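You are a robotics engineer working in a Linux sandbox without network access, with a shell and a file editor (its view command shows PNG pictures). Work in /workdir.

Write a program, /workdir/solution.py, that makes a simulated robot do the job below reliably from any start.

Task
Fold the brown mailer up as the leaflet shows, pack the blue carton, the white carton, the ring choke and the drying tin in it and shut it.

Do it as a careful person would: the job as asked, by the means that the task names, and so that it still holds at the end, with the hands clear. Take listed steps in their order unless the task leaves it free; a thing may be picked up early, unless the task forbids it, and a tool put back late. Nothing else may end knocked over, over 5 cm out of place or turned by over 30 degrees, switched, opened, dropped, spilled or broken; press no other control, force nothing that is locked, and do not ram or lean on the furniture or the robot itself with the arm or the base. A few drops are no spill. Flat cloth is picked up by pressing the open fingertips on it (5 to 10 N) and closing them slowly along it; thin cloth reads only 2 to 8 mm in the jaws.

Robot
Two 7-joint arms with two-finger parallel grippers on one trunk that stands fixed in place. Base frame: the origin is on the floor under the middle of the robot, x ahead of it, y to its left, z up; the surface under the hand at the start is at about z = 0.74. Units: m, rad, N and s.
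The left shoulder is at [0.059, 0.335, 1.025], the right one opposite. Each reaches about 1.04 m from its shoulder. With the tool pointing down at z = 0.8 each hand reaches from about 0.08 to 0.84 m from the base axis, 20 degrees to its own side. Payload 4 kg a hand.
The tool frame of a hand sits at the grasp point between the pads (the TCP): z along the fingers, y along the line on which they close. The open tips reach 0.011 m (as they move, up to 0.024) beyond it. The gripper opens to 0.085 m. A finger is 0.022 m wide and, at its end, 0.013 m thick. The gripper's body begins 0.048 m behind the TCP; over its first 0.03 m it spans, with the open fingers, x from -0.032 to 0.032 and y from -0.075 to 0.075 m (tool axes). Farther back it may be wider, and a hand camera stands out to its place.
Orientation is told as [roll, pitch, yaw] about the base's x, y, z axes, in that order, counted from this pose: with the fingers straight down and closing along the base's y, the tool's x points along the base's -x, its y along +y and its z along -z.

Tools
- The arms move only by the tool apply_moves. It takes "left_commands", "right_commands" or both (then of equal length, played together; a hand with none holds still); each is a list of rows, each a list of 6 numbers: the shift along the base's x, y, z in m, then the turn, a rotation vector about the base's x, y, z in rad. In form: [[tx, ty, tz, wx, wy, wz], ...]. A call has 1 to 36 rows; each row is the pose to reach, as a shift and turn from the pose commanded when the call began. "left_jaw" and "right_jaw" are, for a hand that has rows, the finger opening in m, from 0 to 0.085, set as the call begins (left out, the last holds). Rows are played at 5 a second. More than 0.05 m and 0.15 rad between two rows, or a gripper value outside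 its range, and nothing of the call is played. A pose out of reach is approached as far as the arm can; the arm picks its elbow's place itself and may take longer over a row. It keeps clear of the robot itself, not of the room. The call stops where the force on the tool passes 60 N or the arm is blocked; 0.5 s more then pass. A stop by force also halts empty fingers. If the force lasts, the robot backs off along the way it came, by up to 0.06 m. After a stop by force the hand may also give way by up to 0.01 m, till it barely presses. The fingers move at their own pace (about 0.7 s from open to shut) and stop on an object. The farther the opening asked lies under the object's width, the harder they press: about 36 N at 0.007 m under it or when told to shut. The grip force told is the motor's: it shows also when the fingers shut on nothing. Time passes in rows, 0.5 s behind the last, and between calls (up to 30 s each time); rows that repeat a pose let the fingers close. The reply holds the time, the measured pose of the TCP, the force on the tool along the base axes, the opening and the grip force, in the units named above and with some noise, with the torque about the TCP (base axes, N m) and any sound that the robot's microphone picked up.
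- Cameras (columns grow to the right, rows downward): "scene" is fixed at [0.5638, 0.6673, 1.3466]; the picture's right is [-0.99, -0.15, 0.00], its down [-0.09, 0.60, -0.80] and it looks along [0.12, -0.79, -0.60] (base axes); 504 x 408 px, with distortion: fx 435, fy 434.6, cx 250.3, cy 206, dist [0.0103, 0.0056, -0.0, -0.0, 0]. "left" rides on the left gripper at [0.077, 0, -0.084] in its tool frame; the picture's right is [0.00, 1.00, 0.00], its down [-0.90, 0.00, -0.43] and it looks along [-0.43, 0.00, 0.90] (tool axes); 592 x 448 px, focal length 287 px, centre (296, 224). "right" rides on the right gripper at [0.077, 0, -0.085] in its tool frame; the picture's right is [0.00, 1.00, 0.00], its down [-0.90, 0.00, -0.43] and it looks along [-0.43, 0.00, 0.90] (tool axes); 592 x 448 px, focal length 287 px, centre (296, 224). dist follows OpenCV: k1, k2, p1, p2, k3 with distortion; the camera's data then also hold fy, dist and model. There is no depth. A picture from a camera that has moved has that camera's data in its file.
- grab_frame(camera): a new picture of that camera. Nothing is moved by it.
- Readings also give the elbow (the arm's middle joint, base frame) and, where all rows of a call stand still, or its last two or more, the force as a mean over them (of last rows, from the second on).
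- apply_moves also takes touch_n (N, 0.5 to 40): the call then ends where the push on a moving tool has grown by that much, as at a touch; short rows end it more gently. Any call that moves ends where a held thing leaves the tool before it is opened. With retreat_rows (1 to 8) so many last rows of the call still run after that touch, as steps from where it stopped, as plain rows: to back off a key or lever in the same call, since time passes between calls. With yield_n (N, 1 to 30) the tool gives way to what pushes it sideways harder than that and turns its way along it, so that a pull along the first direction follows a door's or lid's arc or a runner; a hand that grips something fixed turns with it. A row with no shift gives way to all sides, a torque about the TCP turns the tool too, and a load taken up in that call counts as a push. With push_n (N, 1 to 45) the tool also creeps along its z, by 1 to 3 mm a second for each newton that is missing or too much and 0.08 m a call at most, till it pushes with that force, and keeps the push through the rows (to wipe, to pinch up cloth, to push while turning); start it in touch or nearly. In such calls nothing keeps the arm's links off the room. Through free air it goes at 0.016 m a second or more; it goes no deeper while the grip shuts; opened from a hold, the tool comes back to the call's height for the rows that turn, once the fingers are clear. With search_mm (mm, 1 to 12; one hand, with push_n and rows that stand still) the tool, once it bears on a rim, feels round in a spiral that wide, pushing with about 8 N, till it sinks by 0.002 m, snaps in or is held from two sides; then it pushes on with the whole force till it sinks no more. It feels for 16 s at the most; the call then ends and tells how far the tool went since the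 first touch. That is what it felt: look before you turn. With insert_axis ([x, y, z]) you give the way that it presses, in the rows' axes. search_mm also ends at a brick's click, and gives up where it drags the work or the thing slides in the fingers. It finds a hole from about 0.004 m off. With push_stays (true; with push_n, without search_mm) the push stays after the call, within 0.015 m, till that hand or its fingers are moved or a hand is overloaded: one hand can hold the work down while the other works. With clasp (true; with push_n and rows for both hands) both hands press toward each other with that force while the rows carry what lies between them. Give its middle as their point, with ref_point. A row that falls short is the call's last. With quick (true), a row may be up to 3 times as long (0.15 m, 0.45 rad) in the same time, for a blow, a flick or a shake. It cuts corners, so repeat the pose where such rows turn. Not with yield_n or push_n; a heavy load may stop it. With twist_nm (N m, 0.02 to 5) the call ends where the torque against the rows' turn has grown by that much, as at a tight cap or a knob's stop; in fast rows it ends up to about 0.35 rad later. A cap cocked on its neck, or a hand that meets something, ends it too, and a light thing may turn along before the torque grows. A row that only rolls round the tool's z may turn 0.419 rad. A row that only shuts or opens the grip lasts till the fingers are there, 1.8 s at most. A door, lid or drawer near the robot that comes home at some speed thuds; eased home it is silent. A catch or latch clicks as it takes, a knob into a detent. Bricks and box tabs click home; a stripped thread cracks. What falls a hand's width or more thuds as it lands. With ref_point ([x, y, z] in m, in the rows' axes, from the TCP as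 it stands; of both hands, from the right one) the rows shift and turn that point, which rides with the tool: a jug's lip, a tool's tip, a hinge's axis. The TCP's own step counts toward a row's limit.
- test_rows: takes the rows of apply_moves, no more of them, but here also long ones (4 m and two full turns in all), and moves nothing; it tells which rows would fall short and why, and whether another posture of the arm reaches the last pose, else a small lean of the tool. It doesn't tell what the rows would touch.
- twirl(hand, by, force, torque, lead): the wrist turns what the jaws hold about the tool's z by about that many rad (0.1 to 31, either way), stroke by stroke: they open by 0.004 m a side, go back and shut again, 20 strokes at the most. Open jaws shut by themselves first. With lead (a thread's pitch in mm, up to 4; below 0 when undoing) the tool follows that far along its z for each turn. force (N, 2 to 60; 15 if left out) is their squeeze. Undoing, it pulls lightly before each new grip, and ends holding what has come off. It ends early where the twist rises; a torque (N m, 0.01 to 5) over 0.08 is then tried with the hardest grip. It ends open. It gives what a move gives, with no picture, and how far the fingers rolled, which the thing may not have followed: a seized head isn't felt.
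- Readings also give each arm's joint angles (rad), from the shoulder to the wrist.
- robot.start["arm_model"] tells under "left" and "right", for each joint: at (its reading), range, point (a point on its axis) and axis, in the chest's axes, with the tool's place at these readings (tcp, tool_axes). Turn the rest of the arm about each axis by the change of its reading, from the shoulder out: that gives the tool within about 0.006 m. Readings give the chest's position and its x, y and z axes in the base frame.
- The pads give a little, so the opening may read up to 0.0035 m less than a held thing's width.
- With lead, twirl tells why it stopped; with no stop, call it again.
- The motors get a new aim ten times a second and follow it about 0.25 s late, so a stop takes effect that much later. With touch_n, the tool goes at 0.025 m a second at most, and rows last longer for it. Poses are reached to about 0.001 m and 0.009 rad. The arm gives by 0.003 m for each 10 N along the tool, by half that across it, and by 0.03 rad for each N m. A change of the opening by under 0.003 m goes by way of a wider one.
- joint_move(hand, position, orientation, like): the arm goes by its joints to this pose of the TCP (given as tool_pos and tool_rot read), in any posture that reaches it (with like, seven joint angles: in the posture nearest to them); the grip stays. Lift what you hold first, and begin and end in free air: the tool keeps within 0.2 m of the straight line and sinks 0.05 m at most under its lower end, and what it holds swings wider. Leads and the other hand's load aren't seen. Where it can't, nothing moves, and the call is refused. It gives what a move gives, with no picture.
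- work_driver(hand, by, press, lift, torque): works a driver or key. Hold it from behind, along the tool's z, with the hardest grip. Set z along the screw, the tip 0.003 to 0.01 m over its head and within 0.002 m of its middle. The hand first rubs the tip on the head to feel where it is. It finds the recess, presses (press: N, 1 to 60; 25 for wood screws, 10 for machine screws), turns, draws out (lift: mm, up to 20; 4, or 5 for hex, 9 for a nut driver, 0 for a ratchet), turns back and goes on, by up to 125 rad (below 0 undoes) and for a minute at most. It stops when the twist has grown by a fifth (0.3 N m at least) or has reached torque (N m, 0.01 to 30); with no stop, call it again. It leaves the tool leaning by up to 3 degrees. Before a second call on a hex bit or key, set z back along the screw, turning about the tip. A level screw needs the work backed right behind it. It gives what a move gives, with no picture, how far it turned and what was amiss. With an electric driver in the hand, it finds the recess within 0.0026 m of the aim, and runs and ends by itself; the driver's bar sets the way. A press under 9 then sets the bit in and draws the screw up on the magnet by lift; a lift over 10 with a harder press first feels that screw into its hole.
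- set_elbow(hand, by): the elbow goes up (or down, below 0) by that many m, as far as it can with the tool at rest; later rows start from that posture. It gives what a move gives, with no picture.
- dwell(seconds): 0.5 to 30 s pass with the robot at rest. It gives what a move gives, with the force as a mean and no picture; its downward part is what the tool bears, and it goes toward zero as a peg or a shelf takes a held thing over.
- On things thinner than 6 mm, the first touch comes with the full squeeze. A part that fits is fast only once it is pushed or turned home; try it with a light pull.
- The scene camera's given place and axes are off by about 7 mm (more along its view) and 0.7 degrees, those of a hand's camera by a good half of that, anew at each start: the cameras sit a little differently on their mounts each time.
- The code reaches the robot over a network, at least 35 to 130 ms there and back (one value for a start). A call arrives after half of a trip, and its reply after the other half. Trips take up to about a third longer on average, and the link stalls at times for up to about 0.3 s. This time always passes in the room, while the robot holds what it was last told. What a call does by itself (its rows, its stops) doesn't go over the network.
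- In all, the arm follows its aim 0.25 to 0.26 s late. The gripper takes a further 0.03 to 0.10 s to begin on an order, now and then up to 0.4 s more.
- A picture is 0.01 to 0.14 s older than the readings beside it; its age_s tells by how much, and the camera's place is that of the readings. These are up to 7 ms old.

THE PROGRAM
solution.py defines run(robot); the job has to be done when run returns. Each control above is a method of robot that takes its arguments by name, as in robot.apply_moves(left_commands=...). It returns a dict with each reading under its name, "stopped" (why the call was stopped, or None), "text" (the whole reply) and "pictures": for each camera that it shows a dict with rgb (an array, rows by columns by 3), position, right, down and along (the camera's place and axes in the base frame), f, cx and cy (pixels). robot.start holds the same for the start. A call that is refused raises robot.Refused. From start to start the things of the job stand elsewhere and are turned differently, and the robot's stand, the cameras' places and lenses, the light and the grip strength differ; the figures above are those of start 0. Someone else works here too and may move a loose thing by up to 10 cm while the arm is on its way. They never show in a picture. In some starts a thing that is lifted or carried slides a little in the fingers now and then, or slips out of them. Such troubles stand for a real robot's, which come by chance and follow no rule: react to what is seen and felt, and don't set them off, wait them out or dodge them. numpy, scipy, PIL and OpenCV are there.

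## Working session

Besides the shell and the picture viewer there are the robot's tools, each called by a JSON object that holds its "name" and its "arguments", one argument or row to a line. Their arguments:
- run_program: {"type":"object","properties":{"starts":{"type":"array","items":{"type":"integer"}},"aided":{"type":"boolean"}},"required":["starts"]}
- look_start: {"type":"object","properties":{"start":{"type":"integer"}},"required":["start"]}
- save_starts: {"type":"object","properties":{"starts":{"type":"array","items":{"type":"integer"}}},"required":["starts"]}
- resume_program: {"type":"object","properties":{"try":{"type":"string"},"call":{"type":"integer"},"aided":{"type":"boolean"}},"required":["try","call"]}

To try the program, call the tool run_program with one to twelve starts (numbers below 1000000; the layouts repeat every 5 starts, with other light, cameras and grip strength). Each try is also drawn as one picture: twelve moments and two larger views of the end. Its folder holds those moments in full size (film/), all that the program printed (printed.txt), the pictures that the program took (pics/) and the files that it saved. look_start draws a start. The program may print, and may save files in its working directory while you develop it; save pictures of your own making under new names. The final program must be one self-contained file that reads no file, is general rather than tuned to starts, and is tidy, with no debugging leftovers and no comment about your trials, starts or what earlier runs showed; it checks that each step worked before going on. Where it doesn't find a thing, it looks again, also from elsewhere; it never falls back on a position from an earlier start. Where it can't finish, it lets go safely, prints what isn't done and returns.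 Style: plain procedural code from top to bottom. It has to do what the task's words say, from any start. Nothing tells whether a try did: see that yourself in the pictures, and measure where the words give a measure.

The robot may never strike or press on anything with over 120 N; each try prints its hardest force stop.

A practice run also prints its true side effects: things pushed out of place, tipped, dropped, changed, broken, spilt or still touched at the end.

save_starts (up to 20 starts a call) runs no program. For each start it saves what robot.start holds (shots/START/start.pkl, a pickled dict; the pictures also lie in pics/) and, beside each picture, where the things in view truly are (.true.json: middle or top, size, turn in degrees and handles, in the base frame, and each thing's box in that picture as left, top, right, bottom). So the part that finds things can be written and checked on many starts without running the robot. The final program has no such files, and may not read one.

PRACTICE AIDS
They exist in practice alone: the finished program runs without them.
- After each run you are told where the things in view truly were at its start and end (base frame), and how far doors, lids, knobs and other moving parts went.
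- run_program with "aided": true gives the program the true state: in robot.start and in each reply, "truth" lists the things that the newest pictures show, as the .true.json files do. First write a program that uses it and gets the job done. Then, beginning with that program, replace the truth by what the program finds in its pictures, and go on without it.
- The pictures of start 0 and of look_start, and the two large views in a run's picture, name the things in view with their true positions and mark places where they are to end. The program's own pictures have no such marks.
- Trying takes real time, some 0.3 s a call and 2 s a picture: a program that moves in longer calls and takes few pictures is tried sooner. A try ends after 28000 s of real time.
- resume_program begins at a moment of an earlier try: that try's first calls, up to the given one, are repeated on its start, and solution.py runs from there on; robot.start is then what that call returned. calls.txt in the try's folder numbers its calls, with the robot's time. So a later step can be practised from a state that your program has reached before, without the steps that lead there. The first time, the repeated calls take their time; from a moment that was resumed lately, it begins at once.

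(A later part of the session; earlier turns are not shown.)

```bash
cd /workdir && cat src/30_seeing.py src/50_fold.py
```

```text
# ------------------------------------------------------------------ seeing

SURVEY_POSTURE = [-0.49, 0.29, -0.84, 1.58, 0.35, 1.08, 2.72]
WATCH_POSTURE = [-0.53, 0.73, -0.48, 1.51, -0.42, 1.11, 1.93]
MOUNT_ERRORS = {'right': 3, 'down': 3, 'along': 6, 'pitch': 0.4, 'pan': 0.4, 'roll': 0.4}


def take_view(side):
    """A picture of a hand's camera, as warmth (red against blue) and light, both relative to the mat."""
    picture = STATE['robot'].grab_frame(camera=HAND[side])['pictures'][HAND[side]]
    pose = shift(*1000 * np.array(picture['position']))
    pose[:3, :3] = np.column_stack([picture['right'], picture['down'], picture['along']])
    colour = np.log(cv2.GaussianBlur(np.float32(picture['rgb']), (0, 0), 0.7) + 4)
    view = {'side': side, 'pose': pose, 'f': picture['f'], 'centre': np.array([picture['cx'], picture['cy']]) - 0.5}
    warmth, light = colour[..., 0] - colour[..., 2], colour.mean(axis=2)
    if side not in STATE['mat']:
        grid = [(x, side * y, KNOWN['table']) for x in range(510, 800, 10) for y in range(150, 500, 10)]
        on_table = sampled(np.dstack([warmth, light]), project(view, np.array(grid)))
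        on_table = on_table[on_table[:, 1] > np.nanpercentile(on_table[:, 1], 80) - 0.5]
        STATE['mat'][side] = np.median(on_table[on_table[:, 0] < np.percentile(on_table[:, 0], 15) + 0.1], axis=0)
    view['warmth'], view['light'] = warmth - STATE['mat'][side][0], light - STATE['mat'][side][1]
    return view


def camera_pose(view, known=KNOWN):
    right, down, along, pitch, pan, roll = (known[view['side'], name] for name in MOUNT_ERRORS)
    return view['pose'] @ shift(right, down, along) @ turn('x', pitch) @ turn('y', pan) @ turn('z', roll)


def project(view, points, known=KNOWN):
    local = carried(np.linalg.inv(camera_pose(view, known)), points)
    return view['centre'] + view['f'] * local[:, :2] / np.maximum(local[:, 2:], 20)


def sampled(image, pixels):
    """The image's values at the pixels; NaN outside it."""
    pixels = np.float32(pixels)[None]
    return cv2.remap(np.float32(image), pixels[..., 0], pixels[..., 1], cv2.INTER_NEAREST, borderValue=(np.nan,) * 4)[0]


def silhouette(view, solids, known=KNOWN):
    """The part of the picture that these convex solids cover."""
    image = np.zeros(view['light'].shape, np.uint8)
    pixels = np.int32(np.round(16 * project(view, np.vstack(solids), known)))
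    for corners in np.split(pixels, np.cumsum([len(solid) for solid in solids])[:-1]):
        cv2.fillConvexPoly(image, cv2.convexHull(corners), 1, shift=4)
    return image


def fit_solids(views, masks, solids_of, guess, spread, scales):
    """Adjust the numbers named in spread till the solids cover, in each view, what its mask shows.

    A mask is 1 on the thing, 0 beside it and NaN where something may hide it.  spread tells how
    far each number may be from the guess; scales are the sizes of blur, from coarse to fine.
    """
    def errors(values):
        known = {**guess, **dict(zip(spread, values))}
        solids = solids_of(known)
        return [np.nan_to_num(silhouette(view, solids, known) - mask) for view, mask in zip(views, masks)]

    def blurred(values, scale):
        small = [cv2.resize(e, None, fx=1 / scale, fy=1 / scale, interpolation=cv2.INTER_AREA) for e in errors(values)]
        return np.concatenate([cv2.GaussianBlur(image, (0, 0), 1).ravel() for image in small])

    start, width = np.array([guess[name] for name in spread], float), np.array(list(spread.values()), float)
    values = start.copy()
    for scale in scales:
        error = blurred(values, scale)
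        probes = np.minimum(width / 2, scale / 2)
        slope = np.column_stack([blurred(values + probe, scale) - blurred(values - probe, scale) for probe in np.diag(probes)]) / (2 * probes)
        weighted = slope.T * (4 / (1 + (error / 0.3) ** 2))
        values -= np.linalg.solve(weighted @ slope + np.diag(width ** -2), weighted @ error + (values - start) / width ** 2)
    return {**guess, **dict(zip(spread, values))}


def card_mask(view):
    mask = np.clip((view['warmth'] - 0.2) / 0.25, 0, 1)
    fingers = view['light'] < -1
    fingers[:250] &= view['warmth'][:250] < 0.4
    mask[cv2.dilate(cv2.morphologyEx(np.uint8(fingers), cv2.MORPH_OPEN, np.ones((5, 5))), np.ones((11, 11))) > 0] = np.nan
    return mask


def watch_pose(side):
    """From here a hand's camera sees the whole mailer, and the hand is clear of it."""
    return mailer_frame() @ tips((10, side * 240, 175), side, out=40, spin=90)


def survey_pose(side):
    return flat_pose(545, side * 270, 0) @ tips((0, 0, 310), side, back=18)


def views_from(poses, jaw=None):
    move_both({side: [pose] for side, pose in poses.items()}, jaws=None if jaw is None else dict.fromkeys(poses, jaw), rest=2)
    return [take_view(side) for side in poses]


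def fit_mailer(views, spread, scales=(16, 16, 8, 8, 4, 4, 2, 2)):
    """Measure the mailer; return how many mm its outline is off on average."""
    masks = [card_mask(view) for view in views]
    KNOWN.update(fit_solids(views, masks, mailer_panels, KNOWN, {'x': 40, 'y': 40, 'yaw': 20, **spread}, scales))


def look_at_mailer(expected=None):
    expected = expected or {}
    KNOWN.update(expected)
    why = move({side: [watch_pose(side)] for side in HAND}, rest=1)
    for side in HAND:
        if why or np.abs(reading(side, 'joint angles') - WATCH_POSTURE).max() > 0.35:
            print('    Q', side, np.round(reading(side, 'joint angles'), 1).tolist())
            take_posture(side, watch_pose(side), WATCH_POSTURE)
            wait(0.5)
    views = [take_view(side) for side in HAND]
    fit_mailer(views, {name: 8 for name in CREASES if KNOWN[name]})
    return mailer_frame()
# ------------------------------------------------------- front and back wall

OVERHANG_U = -72        # where the table's edge lies under the blank while it is tipped


def slide_blank(blank, goal):
    """Press a fingertip of each hand on a side panel and slide the blank along the table."""
    def press(frame, z):
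        return {side: [frame @ tips((0, side * 185, z), side, back=15, opening=30)] for side in HAND}
    move(press(blank, 20), jaws={1: 30, -1: 30})
    move(press(blank, 1), step=6)
    move(press(between(blank, goal, 1.15), 1), step=3, rest=1)
    move(press(goal, 25))


def fold_back_wall(blank):
    """Tip the blank over the table's edge, take the lid between the left fingers and swing it over."""
    def hold(u, z):
        return blank @ tips((u, 0, z + 9), -1, back=55, opening=50)

    def lid(angle, v=80, hinge=BACK_HINGE, out=90):
        lag = turn('y', max(0, angle - 115) * 0.7, (187, 0, 1.5))
        return blank @ turn('y', -angle, hinge) @ lag @ tips((187, v, 1.5), 1, out=out, spin=180, opening=20)

    edge = KNOWN['edge'] - KNOWN['x'], 0, 0
    go(-1, hold(-60, 60), hold(-108, 20), jaw=50)
    go(1, blank @ tips((100, 230, 200), 1, out=30, spin=90), lid(35, 175, edge, 80), lid(20, 175, edge, 80), jaw=50)
    go(-1, *[blank @ turn('y', -a, edge) @ np.linalg.inv(blank) @ hold(-108, 3) for a in (0, 8, 16, 25)], step=6, rest=1)
    note('tipped', -1)
    go(1, lid(20, 120, edge, 80), lid(20, 80, edge), step=20)
    set_jaw(1, 20)
    go(-1, hold(-108, 20), hold(-60, 50), hold(-10, 40), step=15)
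    go(-1, hold(-10, 20), hold(-10, -3), step=6, rest=3)
    note('held', 1, -1)
    go(1, *[lid(x) for x in np.linspace(50, 143, 12)], step=14, rest=3)
    note('lid', 1, -1)
    wait(15)
    go(1, *[lid(a) for a in (130, 115, 100, 85, 80)], step=15)
    go(1, lid(80, 190), jaw=50)
    go(-1, hold(-10, 20), hold(-40, 50), blank @ tips((-60, -150, 110), -1, out=20, spin=45))


def fold_front_wall(blank):
    """Hold the bottom down and lift the overhanging front wall from below."""
    def hold(u, z):
        return blank @ tips((u, 12, z + 4), -1, out=20, spin=90)

    def push(angle):
        return blank @ against(wall_frame(-1, angle), 38, -18, side=1, back=np.interp(angle, (20, 90), (65, 55)))

    start = shift(0, 0, -22) @ push(0)
    go(1, blank @ tips((-120, 120, 90), 1, back=15), blank @ tips((-145, 40, 40), 1, back=45), shift(-40, 0, 0) @ start, jaw=0)
    go(-1, shift(0, -40, 0) @ hold(-25, 90), hold(-25, 12), jaw=0)
    go(-1, hold(-25, -7), step=4, rest=3)
    note('hold', -1)
    go(1, start, step=15)
    for a, b in ((0, 40), (40, 85)):
        go(1, *[push(x) for x in np.linspace(a, b, 6)], step=8, rest=3)
        note(f'front {b}', 1, -1)
    go(1, push(60), push(38), step=15)
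    go(-1, hold(-25, 8), hold(15, 8), hold(15, -7), step=8, rest=3)
    note('hold', 1, -1)
    for a, b in ((45, 85), (85, 135)):
        go(1, *[push(x) for x in np.linspace(a, b, 6)], step=8, rest=3)
        note(f'front {b}', 1, -1)
    wait(15)
    go(1, *[push(a) for a in (120, 100, 80, 60)], shift(-30, 0, 30) @ push(60), step=15)
    go(-1, shift(0, -40, 0) @ hold(15, 90))
    go(1, blank @ tips((-120, 120, 110), 1, back=15))


# ------------------------------------------------------- ears and side walls

def wall_grip(side, wall, v, height=24, out=25, opening=0):
    """Tool pose that pinches the front wall, the fingertips height above its crease."""
    return turn('y', wall - 90, FRONT_HINGE) @ tips((-59, v, 1.5 + height), side, out=out, spin=90, opening=opening)


def pinch_front_wall(blank, side, wall):
    grip = blank @ wall_grip(side, wall, side * 20)
    go(side, blank @ tips((-50, side * 90, 130), side, out=20, spin=90), grip @ shift(0, 0, -60), jaw=30)
    go(side, grip, step=15)
    set_jaw(side, 0)
    note('pinched', side)
    go(side, shift(0, 0, -3) @ grip, step=3, rest=3)
    note('pressed', side)


def fold_ear(blank, end, side, wall):
    """Push one ear round with a fingertip, well past square because it springs back."""
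    def push(angle):
        radius, height = np.interp(angle, (30, 100), (43, 31)), np.interp(angle, (30, 100), (17, 26))
        return blank @ against(ear_frame(end, side, wall, angle), radius, -height * side * end, side=side, out=50, back=15 * (end > 0), spin=180)

    start = shift(10 * end, 0, 0) @ push(0)
    go(side, shift(0, side * 70, 50) @ start, shift(0, side * 40, 0) @ start, jaw=0)
    go(side, start, step=20)
    for a, b in ((0, 90), (90, 150)):
        go(side, *[push(x) for x in np.linspace(a, b, 7)], step=10, rest=3)
        note(f'ear {b}', side, -side)
    wait(3)
    go(side, *[push(x) for x in (130, 110, 90, 70, 60)], shift(0, side * 50, 20) @ push(60), step=20)
    note('ear done')


def crease_side(blank, side):
    """Rock the blank in the other hand, slip a finger under the side flap and bend it up."""
    def push(angle):
        return blank @ against(side_frame(side, angle), 98, 0, side=side, out=50, spin=90)

    held = STATE['aim'][-side]
    under = blank @ tips((0, side * 205, 13), side, out=50, spin=90)
    go(side, shift(0, side * 45, 90) @ under, shift(0, side * 40, 0) @ under, jaw=0)
    go(-side, blank @ turn('x', side * 10, (0, -side * 98, 0)) @ np.linalg.inv(blank) @ shift(0, 0, 3) @ held, step=8, rest=3)
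    note('rocked', -side)
    go(side, under, step=15)
    go(-side, held, step=8, rest=3)
    note('flat', side, -side)
    go(side, *[push(a) for a in range(15, 106, 10)], step=15, rest=3)
    note('creased', side, -side)
    go(side, *[push(a) for a in (90, 70, 50, 35)], shift(0, side * 40, 10) @ push(35), step=25)
    note('free')


def ear_corner(wall):
    """How far from the middle and how high an ear's top corner is when its wall stands at this angle."""
    return np.array([59 + 54 * cos(wall) - 30 * sin(wall), 1.5 + 54 * sin(wall) + 30 * cos(wall)])


def hold_walls_upright(box, side):
    """Lay a finger across each ear and close: that draws both walls in as far as they go.  Then ease them back to square."""
    def lay(z, opening, u=0):
        return box @ tips((u, side * 87, z + 10), side, out=86, spin=90, opening=opening)

    (back, top), (front, _) = ear_corner(KNOWN['back wall']), ear_corner(KNOWN['front wall'])
    go(side, shift(0, side * 60, 60) @ lay(top, 85), lay(top + 8, 85, (back - front) / 2), jaw=85)
    go(side, lay(top - 1, 85, (back - front) / 2), step=3, rest=2)
    note('laid', side)
    bear_down(side, 6, most=8)
    note('borne', side)
    last = np.clip(133 - back - front, 28, 40)
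    lift = STATE['aim'][side][2, 3] - lay(top, 85)[2, 3]
    for part in (0.25, 0.5, 0.75, 1):
        opening = 85 + part * (last - 85)
        wall = min(KNOWN['back wall'] + part * (95 - KNOWN['back wall']), 92.3)
        go(side, lay(ear_corner(wall)[1] + lift, opening), step=3, jaw=opening, rest=2)
        note(f'ears {opening:.0f}', side)
    bear_down(side, 7, most=5)
    go(side, shift(0, 0, 2.4) @ STATE['aim'][side] @ shift(0, 0, 1), step=3, jaw=last + 9, rest=2)
    snap('scene'); note('eased', side)


def roll_side(box, side):
    """Raise the outer wall, roll the inner wall over it with one finger and pinch the two together."""
    def straddle(v, z, out, opening=45):
        """The tip of the inner finger's pad is at v, z."""
        middle = 0, side * (v + opening / 2 * cos(out)), z - opening / 2 * sin(out)
        return box @ tips(middle, side, out=out, back=20, spin=180, opening=opening)

    go(side, straddle(225, 82, 50), straddle(187, 55, 50), jaw=45)
    go(side, *[straddle(*p) for p in ((167, 75, 50), (144, 88, 50), (118, 96, 48), (92, 97, 45))], step=12)
    go(side, *[straddle(*p) for p in ((74, 92, 38), (63, 79, 25), (59, 63, 15), (58, 50, 8), (58, 34, 0), (60, 13, 0))], step=8, rest=2)
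    snap('scene'); note('rolled', side, -side)
    for v, z, opening in ((71, 13, 32), (79, 13, 23), (85, 14, 16), (91, 15, 8)):
        go(side, straddle(v, z, 0, opening), step=3, jaw=opening, rest=3)
        note(f'close {opening}', side, -side)
    for z in (11, 7):
        go(side, straddle(91, z, 0, 8), step=2, rest=3)
        note(f'drag {z}', side, -side)
    go(side, straddle(60, 13, 0), jaw=45, rest=2)
    note('open', side, -side)
    go(side, *[straddle(*p) for p in ((58, 50, 8), (59, 79, 15), (70, 110, 25))], step=15)
    snap('scene'); note('up')


def press_side(blank, side):
    """Press on the rolled wall till its tabs click home."""
    def press(z):
        return blank @ tips((0, side * 93, z), side, back=20, spin=180)

    go(side, press(80), jaw=0, rest=3)
    go(side, press(66), step=8)
    for z in (58, 54, 50, 46):
        go(side, press(z), step=2, rest=3)
        note(f'press {z}', side, -side)
    rise(side, 60)


def release_front_wall(side):
    set_jaw(side, 30)
    withdraw(side, 80)
```

```bash
cd /workdir && cat src/60_pack.py src/70_shut.py src/80_job.py dev/hooks.py dev/x7.py dev/mk2.sh; ls src dev
```

```text
# ----------------------------------------------------------------- packing

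# Length, width and height; then where it is set down in the box (u, v) and the hand's lean there.
ITEMS = {'blue carton': ((56, 36, 22), (4, -25, 12)), 'white carton': ((56, 36, 22), (4, 25, 12)),
         'ring choke': ((40, 40, 20), (-18, 0, 8)), 'drying tin': ((34, 34, 20), (28, 0, 22))}
PLACES = {}             # name: x, y, yaw as last seen


def item_corners(name, place):
    length, width, height = ITEMS[name][0]
    if length == width:
        outline = [(width / 2 * cos(a), width / 2 * sin(a)) for a in range(0, 360, 20)]
    else:
        outline = [(a * length / 2, b * width / 2) for a in (1, 0, -1) for b in (1, 0, -1)]
    return carried(flat_pose(*place), [(x, y, z) for x, y in outline for z in (0, height)])


def clearance(pose, opening, skipped):
    """About how near the hand in this pose comes to the mailer and to the items but one."""
    points = [item_corners(name, place) for name, place in PLACES.items() if name != skipped]
    points += [(part * panel[:, None] + (1 - part) * panel).reshape(-1, 3) for panel in mailer_panels(KNOWN) for part in (0.2, 0.5)]
    points = np.vstack(points)
    points = points[points[:, 2] > KNOWN['table'] + 2]
    balls = np.array([(0, 0, -80, 45), (78, 0, -95, 25), (30, 0, -150, 55), (0, 0, -230, 50)] + [
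        (0, sign * (opening / 2 + y), z, radius) for sign in (1, -1) for y, z, radius in ((6, 10, 12), (20, -35, 25))])
    return (np.linalg.norm(carried(pose, balls[:, :3])[:, None] - points, axis=2) - balls[:, 3:]).min()


def in_reach(side, pose):
    wrist = (pose @ (0, 0, -311, 1))[:3] - STATE['shoulder'][side]
    return max(np.linalg.norm(wrist), np.linalg.norm(wrist + (0, 0, 90))) < 715 and -15 < spin_of(side, pose) < 314


def choose_grip(name, place, leans, lengthwise=False):
    """The handiest way to take an item: side, frame under the hand, lean and width; or None."""
    length, width, _ = ITEMS[name][0]
    turns = [(a, width) for a in range(0, 360, 15 if length == width else 180)] + [(90, length), (270, length)] * lengthwise
    options = []
    for side in HAND:
        for angle, span in turns:
            for lean in leans:
                frame = flat_pose(*place) @ turn('z', angle)
                pose = frame @ tips((0, 0, 8), side, back=lean, opening=span)
                if side * place[1] > -80 and in_reach(side, pose):
                    room = min(clearance(pose, span + 20, name), 15)
                    if room > 2:
                        options.append((abs(spin_of(side, pose) - 20) / 10 + lean - 3 * room - side * place[1] / 10, side, frame, lean, span))
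    return min(options, key=lambda option: option[0])[1:] if options else None


def pick(name, leans, lengthwise=False):
    """Take an item; return the side, the tool's pose in the frame under the item, and the width."""
    side, frame, lean, width = choose_grip(name, PLACES[name], leans, lengthwise)
    grip = tips((0, 0, 8), side, back=lean, opening=width)
    go(side, *around_lid(side, frame, 130, grip), shift(0, 0, 90) @ frame @ grip, jaw=85, rest=2)
    look_at_item(side, name)
    go(side, shift(0, 0, 35) @ frame @ grip, jaw=width + 20)
    go(side, frame @ grip, step=12, rest=1)
    set_jaw(side, width - 8)
    note('picked ' + name, side)
    return side, grip, width


def around_lid(side, frame, height, grip):
    """Poses beside the box and level with the frame, by which a hand keeps off the upright lid."""
    u, v = (np.linalg.inv(mailer_frame()) @ frame)[:2, 3]
    spot = mailer_frame() @ (u, side * max(side * v, 270), height, 1)
    return [shift(*spot[:3]) @ turn('z', yaw_of(frame)) @ grip]


def look_at_item(side, name):
    take_view(side)


def set_down(side, goal, width, *way):
    go(side, shift(0, 0, 40) @ STATE['aim'][side], *way, shift(0, 0, 8) @ goal, step=25, carrying=True)
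    go(side, goal, step=4, rest=2)
    note('down', side)
    set_jaw(side, width + 6)
    rise(side, 90)


def pack_item(name):
    u, v, lean = ITEMS[name][1]
    box = mailer_frame()
    side, grip, width = pick(name, [lean])
    beside = box @ shift(0, side * 265, 75) @ grip
    goal = box @ shift(u, v, 3) @ grip
    set_down(side, goal, width, *around_lid(side, STATE['aim'][side] @ np.linalg.inv(grip), 45, grip), beside, shift(0, 0, 72) @ goal)
    del PLACES[name]
    if v:
        push_aside(box, side, np.sign(v))
    go(side, box @ tips((5, 0, 110), side, back=12), jaw=85, rest=2)
    take_view(side)
    go(side, shift(0, 0, 50) @ beside)


def push_aside(box, side, toward):
    def finger(v, z):
        return box @ tips((7, toward * v, z), side, back=12)

    go(side, finger(-14, 60), jaw=0, rest=2)
    go(side, finger(-14, 9), step=15)
    go(side, finger(26, 9), step=6, rest=1)
    note('pushed', side)
    go(side, finger(20, 12), finger(10, 85))


def in_the_way(name, place):
    """Whether an item lies where the card or the hands are going to pass."""
    zones = [(between(mailer_frame(), work_frame(), part), zone) for part in (0, 0.5, 1) for zone in CARD_ZONES]
    for frame, (low, high, half) in zones + [(work_frame(), zone) for zone in HAND_ZONES]:
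        u, v, _ = carried(np.linalg.inv(frame), item_corners(name, place)).T
        if ((low < u) & (u < high) & (abs(v) < half)).any():
            return True
    return False


# From u, to u, and half the width.
CARD_ZONES = (-127, 125, 160), (-70, 70, 232), (125, 295, 146)
HAND_ZONES = (-130, 60, 290), (60, 120, 240), (120, 240, 190)


def put_aside(name):
    """Move an item to the nearest free spot from which it can be packed."""
    x, y, _ = PLACES[name]
    side, grip, width = pick(name, (0, 15, 30), lengthwise=True)
    yaw = 0 if width == ITEMS[name][0][1] else 90
    spots = sorted(((a, side * b) for a in range(530, 740, 20) for b in range(220, 440, 20)), key=lambda spot: math.dist(spot, (x, y)))
    for spot in spots:
        goal = flat_pose(*spot, 0) @ grip
        apart = all(math.dist(spot, place[:2]) > 95 for other, place in PLACES.items() if other != name)
        near = [(spot[0] + a, spot[1] + b, yaw) for a in (-12, 12) for b in (-12, 12)]
        if apart and not any(in_the_way(name, place) for place in near) and in_reach(side, shift(25, 0, 0) @ flat_pose(*spot, 0) @ tips((0, 0, 8), side)):
            break
    set_down(side, goal, width, shift(0, 0, 40) @ goal)
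    PLACES[name] = (*spot, yaw)


def clear_space():
    for name in list(PLACES):
        if in_the_way(name, PLACES[name]) or not choose_grip(name, PLACES[name], [ITEMS[name][1][2]]):
            put_aside(name)
# ---------------------------------------------------------------- shutting

def lid_grip(side, along, v):
    """Tool pose that pinches the upright lid from above, the fingertips along mm from its crease."""
    return tips((lid_frame(0) @ (along, v, 0, 1))[:3], side, out=12, spin=90)


def fold_wing(box, side):
    """One hand holds the top of the lid while a finger of the other pushes the wing round."""
    def push(angle):
        return box @ against(wing_frame(side, angle, lid_frame(0)), 35, -70 * side, side=side, out=65, spin=180)

    grip = box @ lid_grip(-side, LID - 7, side * 40)
    go(side, box @ tips((20, side * 250, 150), side, out=40, spin=140), jaw=0)
    go(-side, box @ tips((-10, -side * 120, 260), -side, out=12, spin=90), grip @ shift(0, 0, -80), jaw=50)
    go(-side, grip, step=20)
    set_jaw(-side, 0)
    go(-side, shift(0, 0, -2.5) @ grip, step=3, rest=2)
    note('pinched', -side)
    start = shift(12, 0, 0) @ push(0)
    go(side, shift(0, side * 55, 10) @ start, start, step=25)
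    for a, b in ((0, 90), (90, 152)):
        go(side, *[push(x) for x in np.linspace(a, b, 7)], step=10, rest=3)
        note(f'wing {b}', side, -side)
    wait(3)
    go(side, *[push(x) for x in (130, 110, 90, 70, 60)], shift(0, side * 60, 10) @ push(60), step=20)
    set_jaw(-side, 30)


def hold_box(box, side):
    def press(z):
        return box @ tips((-10, side * 103, z), side, out=26, spin=270)

    go(side, shift(0, side * 70, 0) @ press(110), press(72), jaw=0)
    go(side, press(58), step=4, rest=2)
    bear_down(side, 18)
    note('holding', side)


def crease_tuck(box, side):
    grip = lid_grip(side, LID + 11, 0)
    crease = (lid_frame(0) @ (LID, 0, 0, 1))[:3]
    go(side, box @ tips((-10, side * 150, 270), side, out=12, spin=90), box @ grip @ shift(0, 0, -65), jaw=50)
    go(side, box @ grip, step=15)
    set_jaw(side, 0)
    go(side, *[box @ turn('y', -a, crease) @ grip for a in np.linspace(0, 105, 12)], step=15, rest=2)
    note('tuck', side, -side)
    back = box @ turn('y', -55, crease) @ grip
    go(side, *[box @ turn('y', -a, crease) @ grip for a in (90, 72, 55)], step=15)
    set_jaw(side, 30)
    go(side, back @ shift(0, 0, -65))
    note('tuck free')


def close_lid(box, side):
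    def on_lid(lid, depth, lean, opening=48):
        """The far fingertip on the lid, depth mm behind the tuck's crease; lean is against the lid."""
        middle = lid_frame(lid) @ (LID - depth + opening / 2 * sin(lean), 10 * side, opening / 2 * cos(lean) - 1.5, 1)
        return box @ tips(middle[:3], side, back=lid - 1 - lean, spin=90, opening=opening)

    def cradle(lid, tuck, radius=39, opening=48):
        """The same, with the near fingertip on the tuck."""
        lean = np.degrees(np.arccos((radius * sin(tuck) - 1.5 * cos(tuck) + 1.5) / opening))
        return on_lid(lid, opening * sin(lean) - radius * cos(tuck) - 1.5 * sin(tuck), lean)

    go(side, shift(-15, 0, 0) @ on_lid(0, -65, 0, 75), on_lid(-4, -50, 0, 75), jaw=75)
    go(side, on_lid(-4, 15, 0, 75), step=15)
    go(side, *[on_lid(a, 15, 1.2 * a, 75) for a in range(0, 51, 10)], step=12, rest=1)
    note('pushed', side, -side)
    go(side, cradle(50, 50), step=8, jaw=48, rest=2)
    note('cradled', side, -side)
    for angles in ((60, 70, 80), (90, 100, 110, 117)):
        go(side, *[cradle(50, a) for a in angles], step=6, rest=2)
        note(f'tuck {angles[-1]}', side, -side)
    for angles in ((55, 60), (64, 68)):
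        go(side, *[cradle(a, 117) for a in angles], step=6, rest=2)
        note(f'lid {angles[-1]}', side, -side)
    go(side, on_lid(70, 44, 50), on_lid(75, 42, 65), on_lid(80, 40, 79), step=6, rest=2)
    note('let go', side, -side)
    go(side, *[on_lid(a, 40, a - 1) for a in (85, 90, 95)], step=5, rest=2)
    note('shut', side, -side)
    wait(5)
    rise(side, 60)
    note('off')
# ----------------------------------------------------------------- the job

def begin(robot):
    STATE.update(robot=robot, reply=robot.start, mat={})
    STATE['aim'] = {side: measured(side) for side in HAND}
    STATE['shoulder'] = {side: np.array([59, side * 335, 1025]) for side in HAND}
    KNOWN.update(dict.fromkeys(CREASES + [(side, name) for side in HAND for name in MOUNT_ERRORS], 0.0))
    KNOWN.update(x=600.0, y=0.0, yaw=0.0, table=740.0)


def survey():
    for side in HAND:
        take_posture(side, survey_pose(side), SURVEY_POSTURE)
    views = views_from({side: survey_pose(side) for side in HAND}, jaw=85)
    fit_mailer(views, {}, (32, 32, 32, 16, 16, 8, 8, 4))
    views += views_from({side: watch_pose(side) for side in HAND})
    views += views_from({side: mailer_frame() @ tips((90, side * 130, 125), side, back=10, spin=180) for side in HAND})
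    fit_mailer(views, {'table': 20, **{(side, name): size for side in HAND for name, size in MOUNT_ERRORS.items()}}, (8, 8, 4, 4, 2, 2))
    move_both({side: [watch_pose(side)] for side in HAND})


def work_frame():
    return flat_pose(KNOWN['edge'] - OVERHANG_U, 0, 0)


def align_blank():
    for _ in range(5):
        blank = look_at_mailer()
        if np.abs(blank - work_frame())[:2, 3].max() < 4 and abs(yaw_of(blank)) < 1.5:
            return
        slide_blank(blank, work_frame())
        KNOWN.update(x=work_frame()[0, 3], y=0, yaw=0)


def do_job():
    survey()
    clear_space()
    align_blank()
    fold_back_wall(mailer_frame())
    fold_front_wall(look_at_mailer({'back wall': 76}))
    box = look_at_mailer({'front wall': 74})
    for side in (1, -1):
        hand = HAND[side]
        pinch_front_wall(box, -side, KNOWN['front wall'])
        fold_ear(box, -1, side, KNOWN['front wall'])
        fold_ear(box, 1, side, KNOWN['back wall'])
        release_front_wall(-side)
        box = look_at_mailer({f'{hand} front ear': 84, f'{hand} back ear': 84})
    for side in (-1, 1):
        hand = HAND[side]
        pinch_front_wall(box, -side, KNOWN['front wall'])
        go(-side, box @ shift(0, 0, -4) @ wall_grip(-side, 88, -side * 20), step=5, rest=3)
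        crease_side(box, side)
        if side == -1:
            release_front_wall(-side)
            box = look_at_mailer({f'{hand} outer wall': 45, f'{hand} wall top': 5, f'{hand} inner wall': 3})
            hold_walls_upright(box, -side)
        roll_side(box, side)
        press_side(box, side)
        if side == -1:
            rise(-side, 12)
            withdraw(-side, 70)
        else:
            release_front_wall(-side)
        box = look_at_mailer({'front wall': 90, 'back wall': 89, f'{hand} outer wall': 89.5, f'{hand} wall top': 94, f'{hand} inner wall': 85,
                              f'{hand} front ear': 89.5, f'{hand} back ear': 89.5})
    for name in ITEMS:
        pack_item(name)
    box = look_at_mailer({'lid': 1})
    fold_wing(box, -1)
    withdraw(1, 80)
    go(1, box @ tips((-10, 150, 260), 1, out=12, spin=90))
    box = look_at_mailer({'right wing': 86})
    fold_wing(box, 1)
    withdraw(-1, 80)
    go(-1, box @ tips((-10, -150, 260), -1, out=12, spin=90))
    box = look_at_mailer({'left wing': 86})
    hold_box(box, 1)
    crease_tuck(box, -1)
    close_lid(box, -1)
    rise(1, 60)
    look_at_mailer({'lid': 90, 'tuck': 89})


# ---- dev hooks
import builtins
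LOG = []
def print(*a): LOG.append(' '.join(str(x) for x in a))
def short(n): return ''.join(w[0] for w in n[13:].split()).upper()
TR = {}; SHOW = ''
def absorb(r):
    if 'truth' in r:
        TR.clear()
        for t in r['truth']: TR[short(t['name']) if 'now' in t else t['name']] = t
def ang(n): return TR[n]['now'] if n in TR else None
def true_frame():
    t = TR['brown mailer']; return flat_pose(t['centre'][0] * 1000, t['centre'][1] * 1000, t['yaw'] + 90)
def note(tag='', *sides):
    r = STATE['reply']; absorb(r); B = STATE.get('B', np.eye(4)); m = TR.get('brown mailer')
    s = f"[{STATE['robot'].n}] {r['time']:.0f}s {tag}"
    for side in sides:
        p = (np.linalg.inv(B) @ measured(side) @ shift(0, 0, finger_length(gap(side))))[:3, 3]
        h = HAND[side]; F = r.get(h + '_mean force', r[h + '_force'])
        s += f" | {h[0]} {np.round(p).astype(int).tolist()} F{np.round(F, 1).tolist()} w{gap(side):.1f} e{r[h + '_elbow'][1]:.2f}"
    s += ' | ' + ' '.join(sorted(f"{k}={t['now']:.1f}" for k, t in TR.items() if 'now' in t and abs(t['now']) > 1.5 and (k.startswith(tuple(x for x in SHOW if x != 'L')) or k in SHOW or not SHOW)))
    if m: s += f" M{[round(c * 1000) for c in m['centre']]} y{m['yaw'] + 90:.0f} t{m['tilt']}"
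    print(s)
def snap(*cams):
    for c in cams:
        r = STATE['robot'].grab_frame(camera=c); absorb(r)
        if 'truth' in r: STATE['reply'] = dict(STATE['reply'], truth=r['truth'])
BASEKEYS = {'stopped', 'text', 'time', 'truth', 'pictures', 'chest position', 'chest axes', 'arm_model'} | {h + '_' + k for h in ('left', 'right') for k in ('tool_pos', 'tool_rot', 'force', 'torque', 'gripper_width', 'grasp_force', 'joint angles', 'elbow', 'mean force')}
class Spy:
    def __init__(s, robot): s.r = robot; s.start = robot.start; s.Refused = robot.Refused; s.n = 0
    def __getattr__(s, name):
        def f(**k):
            r = getattr(s.r, name)(**k); s.n += 1; absorb(r)
            odd = [f'{a}: {str(v)[:90]}' for a, v in r.items() if a not in BASEKEYS and not any(x in a for x in ('allow a turn', 'so far', 'mean force', 'stopped in', 'still pressing', 'taken'))]
            odd += [l[:100] for l in r.get('text', '').split('\n') if any(w in l.lower() for w in ('click', 'sound', 'thud', 'heard', 'crack'))]
            if odd or r.get('stopped'): print(f'   !{s.n}', name, (r.get('stopped') or '')[:130], *odd)
            if 'right_elbow' in r and name != 'grab_frame':
                if (r['right_elbow'][1] < -0.52 and 'right_commands' in k) or name == 'set_elbow': print(f'   !{s.n}', name, r['right_elbow'])
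                for h in ('left', 'right'):
                    q = np.array(r[h + '_joint angles']); m = np.minimum(q - [-3.054, -2.199, -3.054, 0.035, -3.054, -2.042, -3.054], [3.054, 2.199, 3.054, 2.531, 3.054, 2.042, 3.054] - q)
                    if m.min() < 0.04 and h + '_commands' in k: print(f'   !{s.n} limit', h, m.argmin() + 1)
            return r
        return f
def run(robot):
    try:
        robot = Spy(robot); begin(robot); absorb(robot.start); main(robot)
    except Exception as e:
        import traceback; print(traceback.format_exc()[-900:])
    finally:
        builtins.print('\n'.join(LOG)); builtins.print(' ' * 2500 + '.')

import json as _json
NAMES = {'front wall': 'FW', 'back wall': 'BW', 'lid': 'L', 'tuck': 'TF'}
for _h in ('left', 'right'):
    for _p, _s in (('front ear', 'FE'), ('back ear', 'BE'), ('outer wall', 'OW'), ('wall top', 'WT'), ('inner wall', 'IW'), ('wing', 'LW')): NAMES[f'{_h} {_p}'] = _h[0].upper() + _s
SEEN = {}; RECORD = []; USE_TRUTH = True; FRESH = {}
_take_view = take_view
def take_view(side):
    v = _take_view(side); SEEN.update(TR); FRESH.update(TR)
    RECORD.append(dict(call=STATE['robot'].n, side=side, truth=dict(TR), known={str(k): float(x) for k, x in KNOWN.items()}, places={k: list(map(float, p)) for k, p in PLACES.items()}))
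    _json.dump(RECORD, open('record.json', 'w'))
    return v
def true_known():
    K = {n: FRESH[s]['now'] for n, s in NAMES.items() if s in FRESH}
    if 'brown mailer' in FRESH:
        t = FRESH['brown mailer']; K.update(x=t['centre'][0] * 1000, y=t['centre'][1] * 1000, yaw=t['yaw'] + 90)
    return K
def true_places():
    for n in ITEMS:
        if n in FRESH:
            t = FRESH[n]; p = (t['centre'][0] * 1000, t['centre'][1] * 1000, t['yaw'])
            if n in PLACES and math.dist(p[:2], PLACES[n][:2]) > 6: print('MOVED', n, PLACES[n], p)
            if n in PLACES or 'edge' not in KNOWN: PLACES[n] = p
_look = look_at_mailer
def look_at_mailer(expected=None):
    FRESH.clear(); _look(expected)
    if 'DRY' in globals(): return mailer_frame()
    snap('scene'); FRESH.update(TR); K = true_known()
    print(f"LOOK [{STATE['robot'].n}] {STATE['reply']['time']:.0f}s", ' '.join(f"{NAMES.get(k, k)}={v:.0f}({KNOWN[k] - v:+.1f})" for k, v in K.items() if KNOWN[k] or abs(v) > 3))
    KNOWN.update({k: v for k, v in K.items() if KNOWN[k] or k in 'x y yaw'}); true_places(); STATE['B'] = mailer_frame()
    return mailer_frame()
_survey = survey
def survey():
    _survey()
    if 'DRY' in globals(): return
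    snap('scene'); FRESH.update(TR); K = true_known(); true_places()
    print('SURVEY', {k: round(KNOWN[k] - K[k], 1) for k in ('x', 'y', 'yaw')}, {k: round(float(v), 1) for k, v in KNOWN.items() if v and k not in K}, PLACES)
    KNOWN.update({k: K[k] for k in ('x', 'y', 'yaw')}, table=740.0)
    KNOWN['edge'] = min(EDGES.items(), key=lambda e: math.dist(e[0], (K['x'], K['y'], K['yaw'])))[1]
EDGES = {(610, -42, -4): 480, (608, -44, 9): 480, (602, 3, -6): 480, (608, 32, 8): 480, (623, -51, 15): 480}
def main(robot):
    do_job()
#!/bin/bash
# usage: mk2.sh experiment.py  -> solution.py = src parts + hooks + experiment
cd /workdir; (for f in src/[1-8]*.py; do cat $f; echo; echo; done; cat dev/hooks.py "$@") > solution.py
python3 -m py_compile solution.py
dev:
col.py
dry.py
e1.py
e2.py
e3.py
e4.py
e5.py
e6.py
e7.py
edge.py
g1.py
hooks.py
j7.py
kin.py
last.sh
lib.py
log.sh
mk.sh
mk2.sh
mont.py
off.py
post.py
t.py
v1.py
vis.py
x0.py
x1.py
x2.py
x3.py
x4.py
x5.py
x6.py
x7.py
x8.py
x9.py

src:
10_motion.py
20_mailer.py
30_seeing.py
50_fold.py
60_pack.py
70_shut.py
80_job.py
```

```bash
cd /workdir && cat dev/off.py dev/edge.py dev/dry.py dev/log.sh dev/mont.py; ls runs | tail -20; ls shots/0 shots/0/pics; cat shots/0/pics/*scene*.true.json | head -60
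```

```text
"""helpers for offline vision tests"""
import sys, json, time, numpy as np, cv2, pickle, glob, os
sys.path.insert(0,'/workdir'); sys.path.insert(0,'/workdir/dev')
import types
m=types.ModuleType('m'); exec(compile('\n\n'.join(open(f).read() for f in sorted(glob.glob('/workdir/src/[1-8]*.py'))),'src','exec'),m.__dict__)
from vis import load
class Player:
    def __init__(s): s.start=pickle.load(open('/workdir/shots/0/start.pkl','rb')); s.next=None
    def grab_frame(s,camera): return {'pictures':{camera:s.next}}
P=Player()
def reset(): m.begin(P)
def view(f):
    P.next=load(f); v=m.take_view(1 if 'left' in f else -1); v['rgb']=P.next['rgb']; v['file']=f; return v
def overlay(views,solids,known=None,masks=None,out='/workdir/pics/a.png',cols=3,scale=1):
    ims=[]
    for i,v in enumerate(views):
        im=v['rgb'].copy(); S=m.silhouette(v,solids[i] if isinstance(solids,tuple) else solids,known[i] if isinstance(known,tuple) else known or m.KNOWN)
        if masks is not None: im[np.isnan(masks[i])]=im[np.isnan(masks[i])]//2+np.uint8([0,0,90])
        cs,_=cv2.findContours(S,cv2.RETR_LIST,cv2.CHAIN_APPROX_NONE); cv2.drawContours(im,cs,-1,(255,0,0),1); ims.append(im[::-1,::-1])
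    while len(ims)%cols: ims.append(ims[0]*0)
    im=np.vstack([np.hstack(ims[i:i+cols]) for i in range(0,len(ims),cols)])
    cv2.imwrite(out,cv2.resize(im,None,fx=scale,fy=scale,interpolation=cv2.INTER_AREA)[...,::-1])
from off import *
out={}
for s in sorted(map(int,os.listdir('shots'))):
    reset(); V=[view(f'shots/{s}/pics/000_{h}.png') for h in ('left','right')]
    m.fit_mailer(V,{},(32,32,32,16,16,8,8,4)); t=[t for c in ('scene','left','right') for t in json.load(open(f'shots/{s}/pics/000_{c}.true.json'))['things'] if t['name']=='brown mailer'][0]
    ex=m.KNOWN['x']-t['centre'][0]*1000; e=[]
    for v in V:
        xs=np.arange(440,530,.5); L=np.array([m.sampled(v['light'],m.project(v,np.c_[xs,xs*0+v['side']*y,xs*0+740])) for y in range(240,400,8)])
        p=np.nanmedian(L,0); r=p[4:-4]-np.maximum(p[:-8],p[8:]); e.append(xs[4+np.nanargmax(r)]-ex if np.isfinite(r).any() else np.nan)
    out.setdefault(s%5,[]).append(e+[ex,m.KNOWN['y']-t['centre'][1]*1000,m.KNOWN['yaw']-t['yaw']-90])
for k,e in out.items(): print(k,np.nanmedian(e,0).round(1),np.nanstd(e,0).round(1),np.abs(e)[:,2:].max(0).round(1))
"""Offline dry run: reach, joint limits, hand-hand and hand-table clearance."""
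import sys, numpy as np, pickle, importlib.util
sys.path.insert(0,'/workdir/dev')
from kin import fk, ik, AM, rot, R0
from scipy.spatial.transform import Rotation as Rot
def hand_boxes(w):
    """(lo,hi) boxes in the tool frame, mm"""
    L=24+0.0674*w-0.002634*w*w; h=w/2; l0=np.interp(w,[0,45,85],[25,34,44]); B=[]
    for s in (1,-1):
        for x,y0,y1,a,b in ((11,h,h+8,0,6),(11,h,h+14,6,l0),(13,h+8,h+np.interp(w,[0,45],[35,38]),l0,l0+14),(20,min(h,20),np.interp(w,[0,45,85],[41,61,80]),l0+14,L+70)):
            B.append(([-x,min(s*y0,s*y1),L-b],[x,max(s*y0,s*y1),L-a]))
    B+= [([-20,-40,-80],[20,40,-48]),([-35,-38,-135],[35,38,-78]),([35,-15,-110],[95,15,-80]),([-58,-18,-114],[-35,18,-78]),([-42,-46,-165],[77,46,-135]),([-42,-42,-330],[42,42,-165])]
    return np.array(B,float)
def box_points(B,d=9):
    P=[]
    for lo,hi in B:
        g=[np.linspace(a,b,max(2,int((b-a)/d)+1)) for a,b in zip(lo,hi)]
        G=np.stack(np.meshgrid(*g,indexing='ij'),-1); m=np.ones(G.shape[:3],bool); m[1:-1,1:-1,1:-1]=False; P.append(G[m])
    return np.vstack(P)
def dist(P,B):
    d=np.maximum(B[None,:,0]-P[:,None],P[:,None]-B[None,:,1]); return np.linalg.norm(np.maximum(d,0),axis=2).min()
def segdist(a,b,c,d):
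    t=np.linspace(0,1,12)[:,None]; return np.linalg.norm((a+(b-a)*t)[:,None]-(c+(d-c)*t)[None],axis=2).min()
class Fake:
    class Refused(Exception): pass
    def __init__(s,k=2):
        st=pickle.load(open(f'/workdir/shots/{k}/start.pkl','rb')); s.start=st; s.t=0; s.n=0; s.pts={}; s.hook=None
        s.q={h:np.array(st[h+'_joint angles']) for h in AM}; s.w={h:85 for h in AM}
        s.P={h:(np.array(st[h+'_tool_pos']),rot(st[h+'_tool_rot'])) for h in AM}
    def reply(s):
        r={'stopped':None,'time':s.t}
        for h in AM:
            r.update({h+'_tool_pos':s.P[h][0],h+'_tool_rot':Rot.from_matrix(s.P[h][1]@R0).as_euler('xyz'),h+'_force':[0,0,0],h+'_mean force':[0,0,0],h+'_torque':[0,0,0],h+'_gripper_width':s.w[h]/1000,h+'_joint angles':s.q[h],h+'_grasp_force':0,h+'_elbow':fk(h,s.q[h],True)[2][3]})
        return r
    def world(s,h):
        w=round(s.w[h])
        if w not in s.pts: s.pts[w]=box_points(hand_boxes(w))
        return s.pts[w]@s.P[h][1].T+1000*s.P[h][0]
    def apply_moves(s,**k):
        s.n+=1; H=[h for h in AM if h+'_commands' in k]; P0=dict(s.P); N=len(k[H[0]+'_commands']); bad={}
        for h in H:
            if h+'_jaw' in k: s.w[h]=k[h+'_jaw']*1000
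        for i in range(N):
            for h in H:
                row=np.array(k[h+'_commands'][i]); s.P[h]=(P0[h][0]+row[:3],Rot.from_rotvec(row[3:]).as_matrix()@P0[h][1])
                s.q[h],e=ik(h,*s.P[h],s.q[h],40)
                if e>2e-3: bad[h+' reach']=max(bad.get(h+' reach',0),round(e*1000))
                lim=np.array(AM[h]['range']); m=np.minimum(s.q[h]-lim[:,0],lim[:,1]-s.q[h])
                if m.min()<0.05: bad[h+' limit']=int(m.argmin())+1
                W=s.world(h); W=W[W[:,0]>476]
                if s.hook: s.hook(h,W,bad)
                if len(W) and W[:,2].min()<737: bad[h+' table']=round(W[:,2].min()-740)
            Q=(s.world('left')-1000*s.P['right'][0])@s.P['right'][1]
            d=dist(Q[::2],hand_boxes(s.w['right']))
            if d<15: bad['hands']=min(bad.get('hands',99),round(d))
            J={h:fk(h,s.q[h],True)[2] for h in AM}
            d=min(segdist(J['left'][a],J['left'][a+2] if a<5 else s.P['left'][0]-s.P['left'][1][:,2]*.165,J['right'][b],J['right'][b+2] if b<5 else s.P['right'][0]-s.P['right'][1][:,2]*.165) for a in (3,5) for b in (3,5))
            if d<0.12: bad['arms']=min(bad.get('arms',999),round(d*1000))
            if J['right'][3][1]<-0.56: bad['elbow y']=round(float(J['right'][3][1]),2)
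        s.t+=N*0.2+0.6
        if bad:
            import traceback
            where=[f'{f.name}:{f.lineno}' for f in traceback.extract_stack() if 'solution' in f.filename and f.name not in('run','f','move','go','main')]
            print('call',s.n,bad,where,*([{h:(J[h][3].round(2).tolist(),J[h][5].round(2).tolist()) for h in AM}] if 'arms' in bad else []))
        return s.reply()
    def set_elbow(s,hand,by):
        s.n+=1; z0=fk(hand,s.q[hand],True)[2][3][2]
        for _ in range(40):
            best=s.q[hand]
            for d in (-0.06,0.06):
                q,e=ik(hand,*s.P[hand],s.q[hand]+np.array([0,0,d,0,0,0,0]))
                if e<1e-3 and fk(hand,q,True)[2][3][2]>fk(hand,best,True)[2][3][2]: best=q
            s.q[hand]=best
            if fk(hand,best,True)[2][3][2]>z0+by: break
        return s.reply()
    def joint_move(s,hand,position,orientation,like):
        s.n+=1; s.P[hand]=(np.array(position),rot(orientation)); s.q[hand],e=ik(hand,*s.P[hand],like); return s.reply()
    def dwell(s,seconds): s.n+=1; s.t+=seconds; return s.reply()
    def grab_frame(s,camera): s.n+=1; return dict(s.reply(),pictures={camera:s.start['pictures'][camera]})
LAY=[((610,-42,-4),(639,-344,-59),(701,284,-94),(540,217,0),(724,-274,0)),((608,-44,9),(581,-362,-110),(770,188,-76),(559,285,0),(793,-295,0)),((602,3,-6),(609,-319,-85),(649,289,-58),(727,217,0),(731,-298,0)),((608,32,8),(524,-219,-78),(835,248,-58),(612,370,0),(772,-231,0)),((623,-51,15),(657,-328,-86),(665,294,-85),(595,332,0),(754,-322,0))]
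if __name__=='__main__':
    sys.path.insert(0,'/workdir'); import solution as m, traceback
    k=int(sys.argv[1]) if len(sys.argv)>1 else 2; f=Fake(k); L=LAY[k%5]
    m.note=lambda tag,*a:print('  ',tag,round(m.spin_of(a[0],m.STATE['aim'][a[0]])),m.STATE['aim'][a[0]][:3,3].round()) if tag.startswith(('picked','down')) else None
    m.DRY=True; m.bear_down=lambda *a,**k:None; m.fit_mailer=lambda *a,**k:None; m.take_view=lambda s:None
    m.begin(m.Spy(f)); m.KNOWN.update(zip(('x','y','yaw'),L[0]),edge=480); m.PLACES.update(zip(m.ITEMS,L[1:]))
    LOW={}
    def hook(h,W,bad):
        st=[x.name for x in traceback.extract_stack()]
        if not {'pack_item','put_aside'}&set(st) and len(W) and m.KNOWN['x']<560:
            P=W[W[:,2]<740+28]; fn=[x for x in st if x in ('slide_blank','fold_back_wall','fold_front_wall','fold_ear','crease_side','roll_side')]; P=P[np.abs(P[:,1])>150]
            for u,v in P[:,:2]-(552,0): key=(*fn,h[0],int(u//30*30)); LOW[key]=max(LOW.get(key,0),abs(v))
        if m.KNOWN['back wall'] and not {'fold_wing','crease_tuck','close_lid','hold_box'}&set(st) and not m.KNOWN['tuck']:
            pan=m.mailer_panels(m.KNOWN); Q=np.vstack([(p*a[:,None]+(1-p)*a).reshape(-1,3) for a in (pan[3],pan[4],pan[8],pan[14]) for p in (.125,.25,.375,.5)])
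            dd=dist((Q-1000*f.P[h][0])@f.P[h][1],hand_boxes(f.w[h]))
            if dd<8: bad[h+' lid']=min(bad.get(h+' lid',99),round(dd))
    f.hook=hook
    m.main(f); print('calls',f.n,'time',round(f.t)); print({k:round(v) for k,v in sorted(LOW.items())})
#!/bin/bash
# log.sh runs/DIR [grep pattern] [width]
sed 's/ *$//' $1/printed.txt | grep -v '^ *\.$' | sed 's/; the commanded pose is now the measured one//; s/apply_moves stopped in //; s/np.float64//g' | grep -E "${2:-.}" | cut -c1-${3:-210}
import sys
from PIL import Image, ImageDraw
def mont(files,out,cols=3,scale=1.0,rot=True):
    ims=[]
    for f in files:
        im=Image.open(f).convert('RGB')
        if rot and ('left' in f.split('/')[-1] or 'right' in f.split('/')[-1]): im=im.rotate(180)
        if scale!=1: im=im.resize((int(im.width*scale),int(im.height*scale)),Image.LANCZOS)
        ImageDraw.Draw(im).text((3,3),f.split('/')[-1],fill=(255,0,255)); ims.append(im)
    w=max(i.width for i in ims);h=max(i.height for i in ims)
    o=Image.new('RGB',(w*min(cols,len(ims)),h*((len(ims)+cols-1)//cols)))
    for k,i in enumerate(ims): o.paste(i,(k%cols*w,k//cols*h))
    o.save(out)
if __name__=='__main__':
    mont(sys.argv[3:],'/workdir/pics/a.png',int(sys.argv[1]),float(sys.argv[2]))
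026_start2
027_start2
028_start2
029_start2
030_start2
031_start2
032_start2
033_start2
035_start0
035_start1
035_start2
035_start3
035_start4
036_start2
037_start2
038_start0
038_start1
038_start2
038_start3
038_start4
shots/0:
pics
start.pkl

shots/0/pics:
000_left.json
000_left.png
000_left.true.json
000_right.json
000_right.png
000_right.true.json
000_scene.json
000_scene.png
000_scene.true.json
{"time_s": 0.0, "things": [{"name": "brown mailer", "centre": [0.61, -0.042, 0.741], "size": [0.196, 0.118, 0.003], "yaw": -94.0, "tilt": 0, "foot_top_z": [0.74, 0.743], "box": [241, 198, 312, 266]}, {"name": "blue carton", "centre": [0.639, -0.344, 0.751], "size": [0.056, 0.036, 0.022], "yaw": -59.0, "tilt": 0, "foot_top_z": [0.74, 0.762], "box": [268, 142, 290, 162]}, {"name": "brown mailer inside", "top": [0.614, -0.042, 0.743], "size": [0.152, 0.091], "yaw": -94.0}, {"name": "white carton", "centre": [0.701, 0.284, 0.751], "size": [0.056, 0.036, 0.022], "yaw": -94.0, "tilt": 0, "foot_top_z": [0.74, 0.762], "box": [183, 333, 217, 376]}, {"name": "ring choke", "centre": [0.54, 0.217, 0.75], "size": [0.04, 0.04, 0.02], "yaw": -106.0, "tilt": 0, "foot_top_z": [0.74, 0.76], "box": [295, 320, 320, 346]}, {"name": "drying tin", "centre": [0.724, -0.274, 0.75], "size": [0.034, 0.034, 0.02], "yaw": -81.0, "tilt": 0, "foot_top_z": [0.74, 0.76], "box": [237, 157, 250, 171]}, {"name": "brown mailer left front ear", "centre": [0.532, 0.085, 0.741], "handles": [[0.537, 0.106, 0.741]], "moves": "turns", "axis": [1.0, -0.07, 0.0], "pivot": [0.528, 0.059, 0.741], "now": -0.0, "shut_open": [90.0, 0.0], "box": [300, 264, 331, 289]}, {"name": "brown mailer left inner wall", "centre": [0.624, 0.149, 0.741], "handles": [[0.625, 0.17, 0.741]], "moves": "turns", "axis": [1.0, -0.07, 0.0], "pivot":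 [0.621, 0.121, 0.741], "now": 0.0, "shut_open": [90.0, 0.0], "box": [229, 280, 295, 315]}, {"name": "brown mailer left wall top", "centre": [0.621, 0.118, 0.741], "moves": "turns", "axis": [1.0, -0.07, 0.0], "pivot": [0.621, 0.114, 0.741], "now": 0.0, "shut_open": [90.0, 0.0], "box": [234, 278, 296, 290]}, {"name": "brown mailer left outer wall", "centre": [0.619, 0.085, 0.741], "moves": "turns", "axis": [1.0, -0.07, 0.0], "pivot": [0.617, 0.056, 0.741], "now": -0.0, "shut_open": [90.0, 0.0], "box": [233, 256, 301, 288]}, {"name": "brown mailer right front ear", "centre": [0.514, -0.156, 0.741], "handles": [[0.517, -0.177, 0.741]], "moves": "turns", "axis": [-1.0, 0.07, 0.0], "pivot": [0.514, -0.13, 0.741], "now": -0.0, "shut_open": [90.0, 0.0], "box": [313, 192, 337, 208]}, {"name": "brown mailer right inner wall", "centre": [0.596, -0.233, 0.741], "handles": [[0.594, -0.254, 0.741]], "moves": "turns", "axis": [-1.0, 0.07, 0.0], "pivot": [0.598, -0.204, 0.741], "now": 0.0, "shut_open": [90.0, 0.0], "box": [267, 171, 315, 188]}, {"name": "brown mailer right wall top", "centre": [0.598, -0.201, 0.741], "moves": "turns", "axis": [-1.0, 0.07, 0.0], "pivot": [0.598, -0.198, 0.741], "now": 0.0, "shut_open": [90.0, 0.0], "box": [267, 183, 314, 190]}, {"name": "brown mailer right outer wall", "centre": [0.6, -0.169, 0.741], "moves": "turns", "axis": [-1.0, 0.07, 0.0], "pivot": [0.602, -0.14, 0.741], "now": -0.0, "shut_open": [90.0, 0.0], "box": [261, 184, 316, 204]}, {"name": "brown mailer front wall", "centre": [0.522, -0.035, 0.741], "moves": "turns", "axis": [0.07, 1.0, 0.0], "pivot": [0.551, -0.037, 0.741], "now": 0.0, "shut_open": [90.0, 0.0], "box": [301, 205, 337, 270]}, {"name": "brown mailer left back ear", "centre": [0.705, 0.073, 0.741], "handles": [[0.702, 0.094, 0.741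]], "moves": "turns", "axis": [1.0, -0.07, 0.0], "pivot": [0.705, 0.046, 0.741], "now": 0.0, "shut_open": [90.0, 0.0], "box": [211, 250, 240, 275]}]}
```

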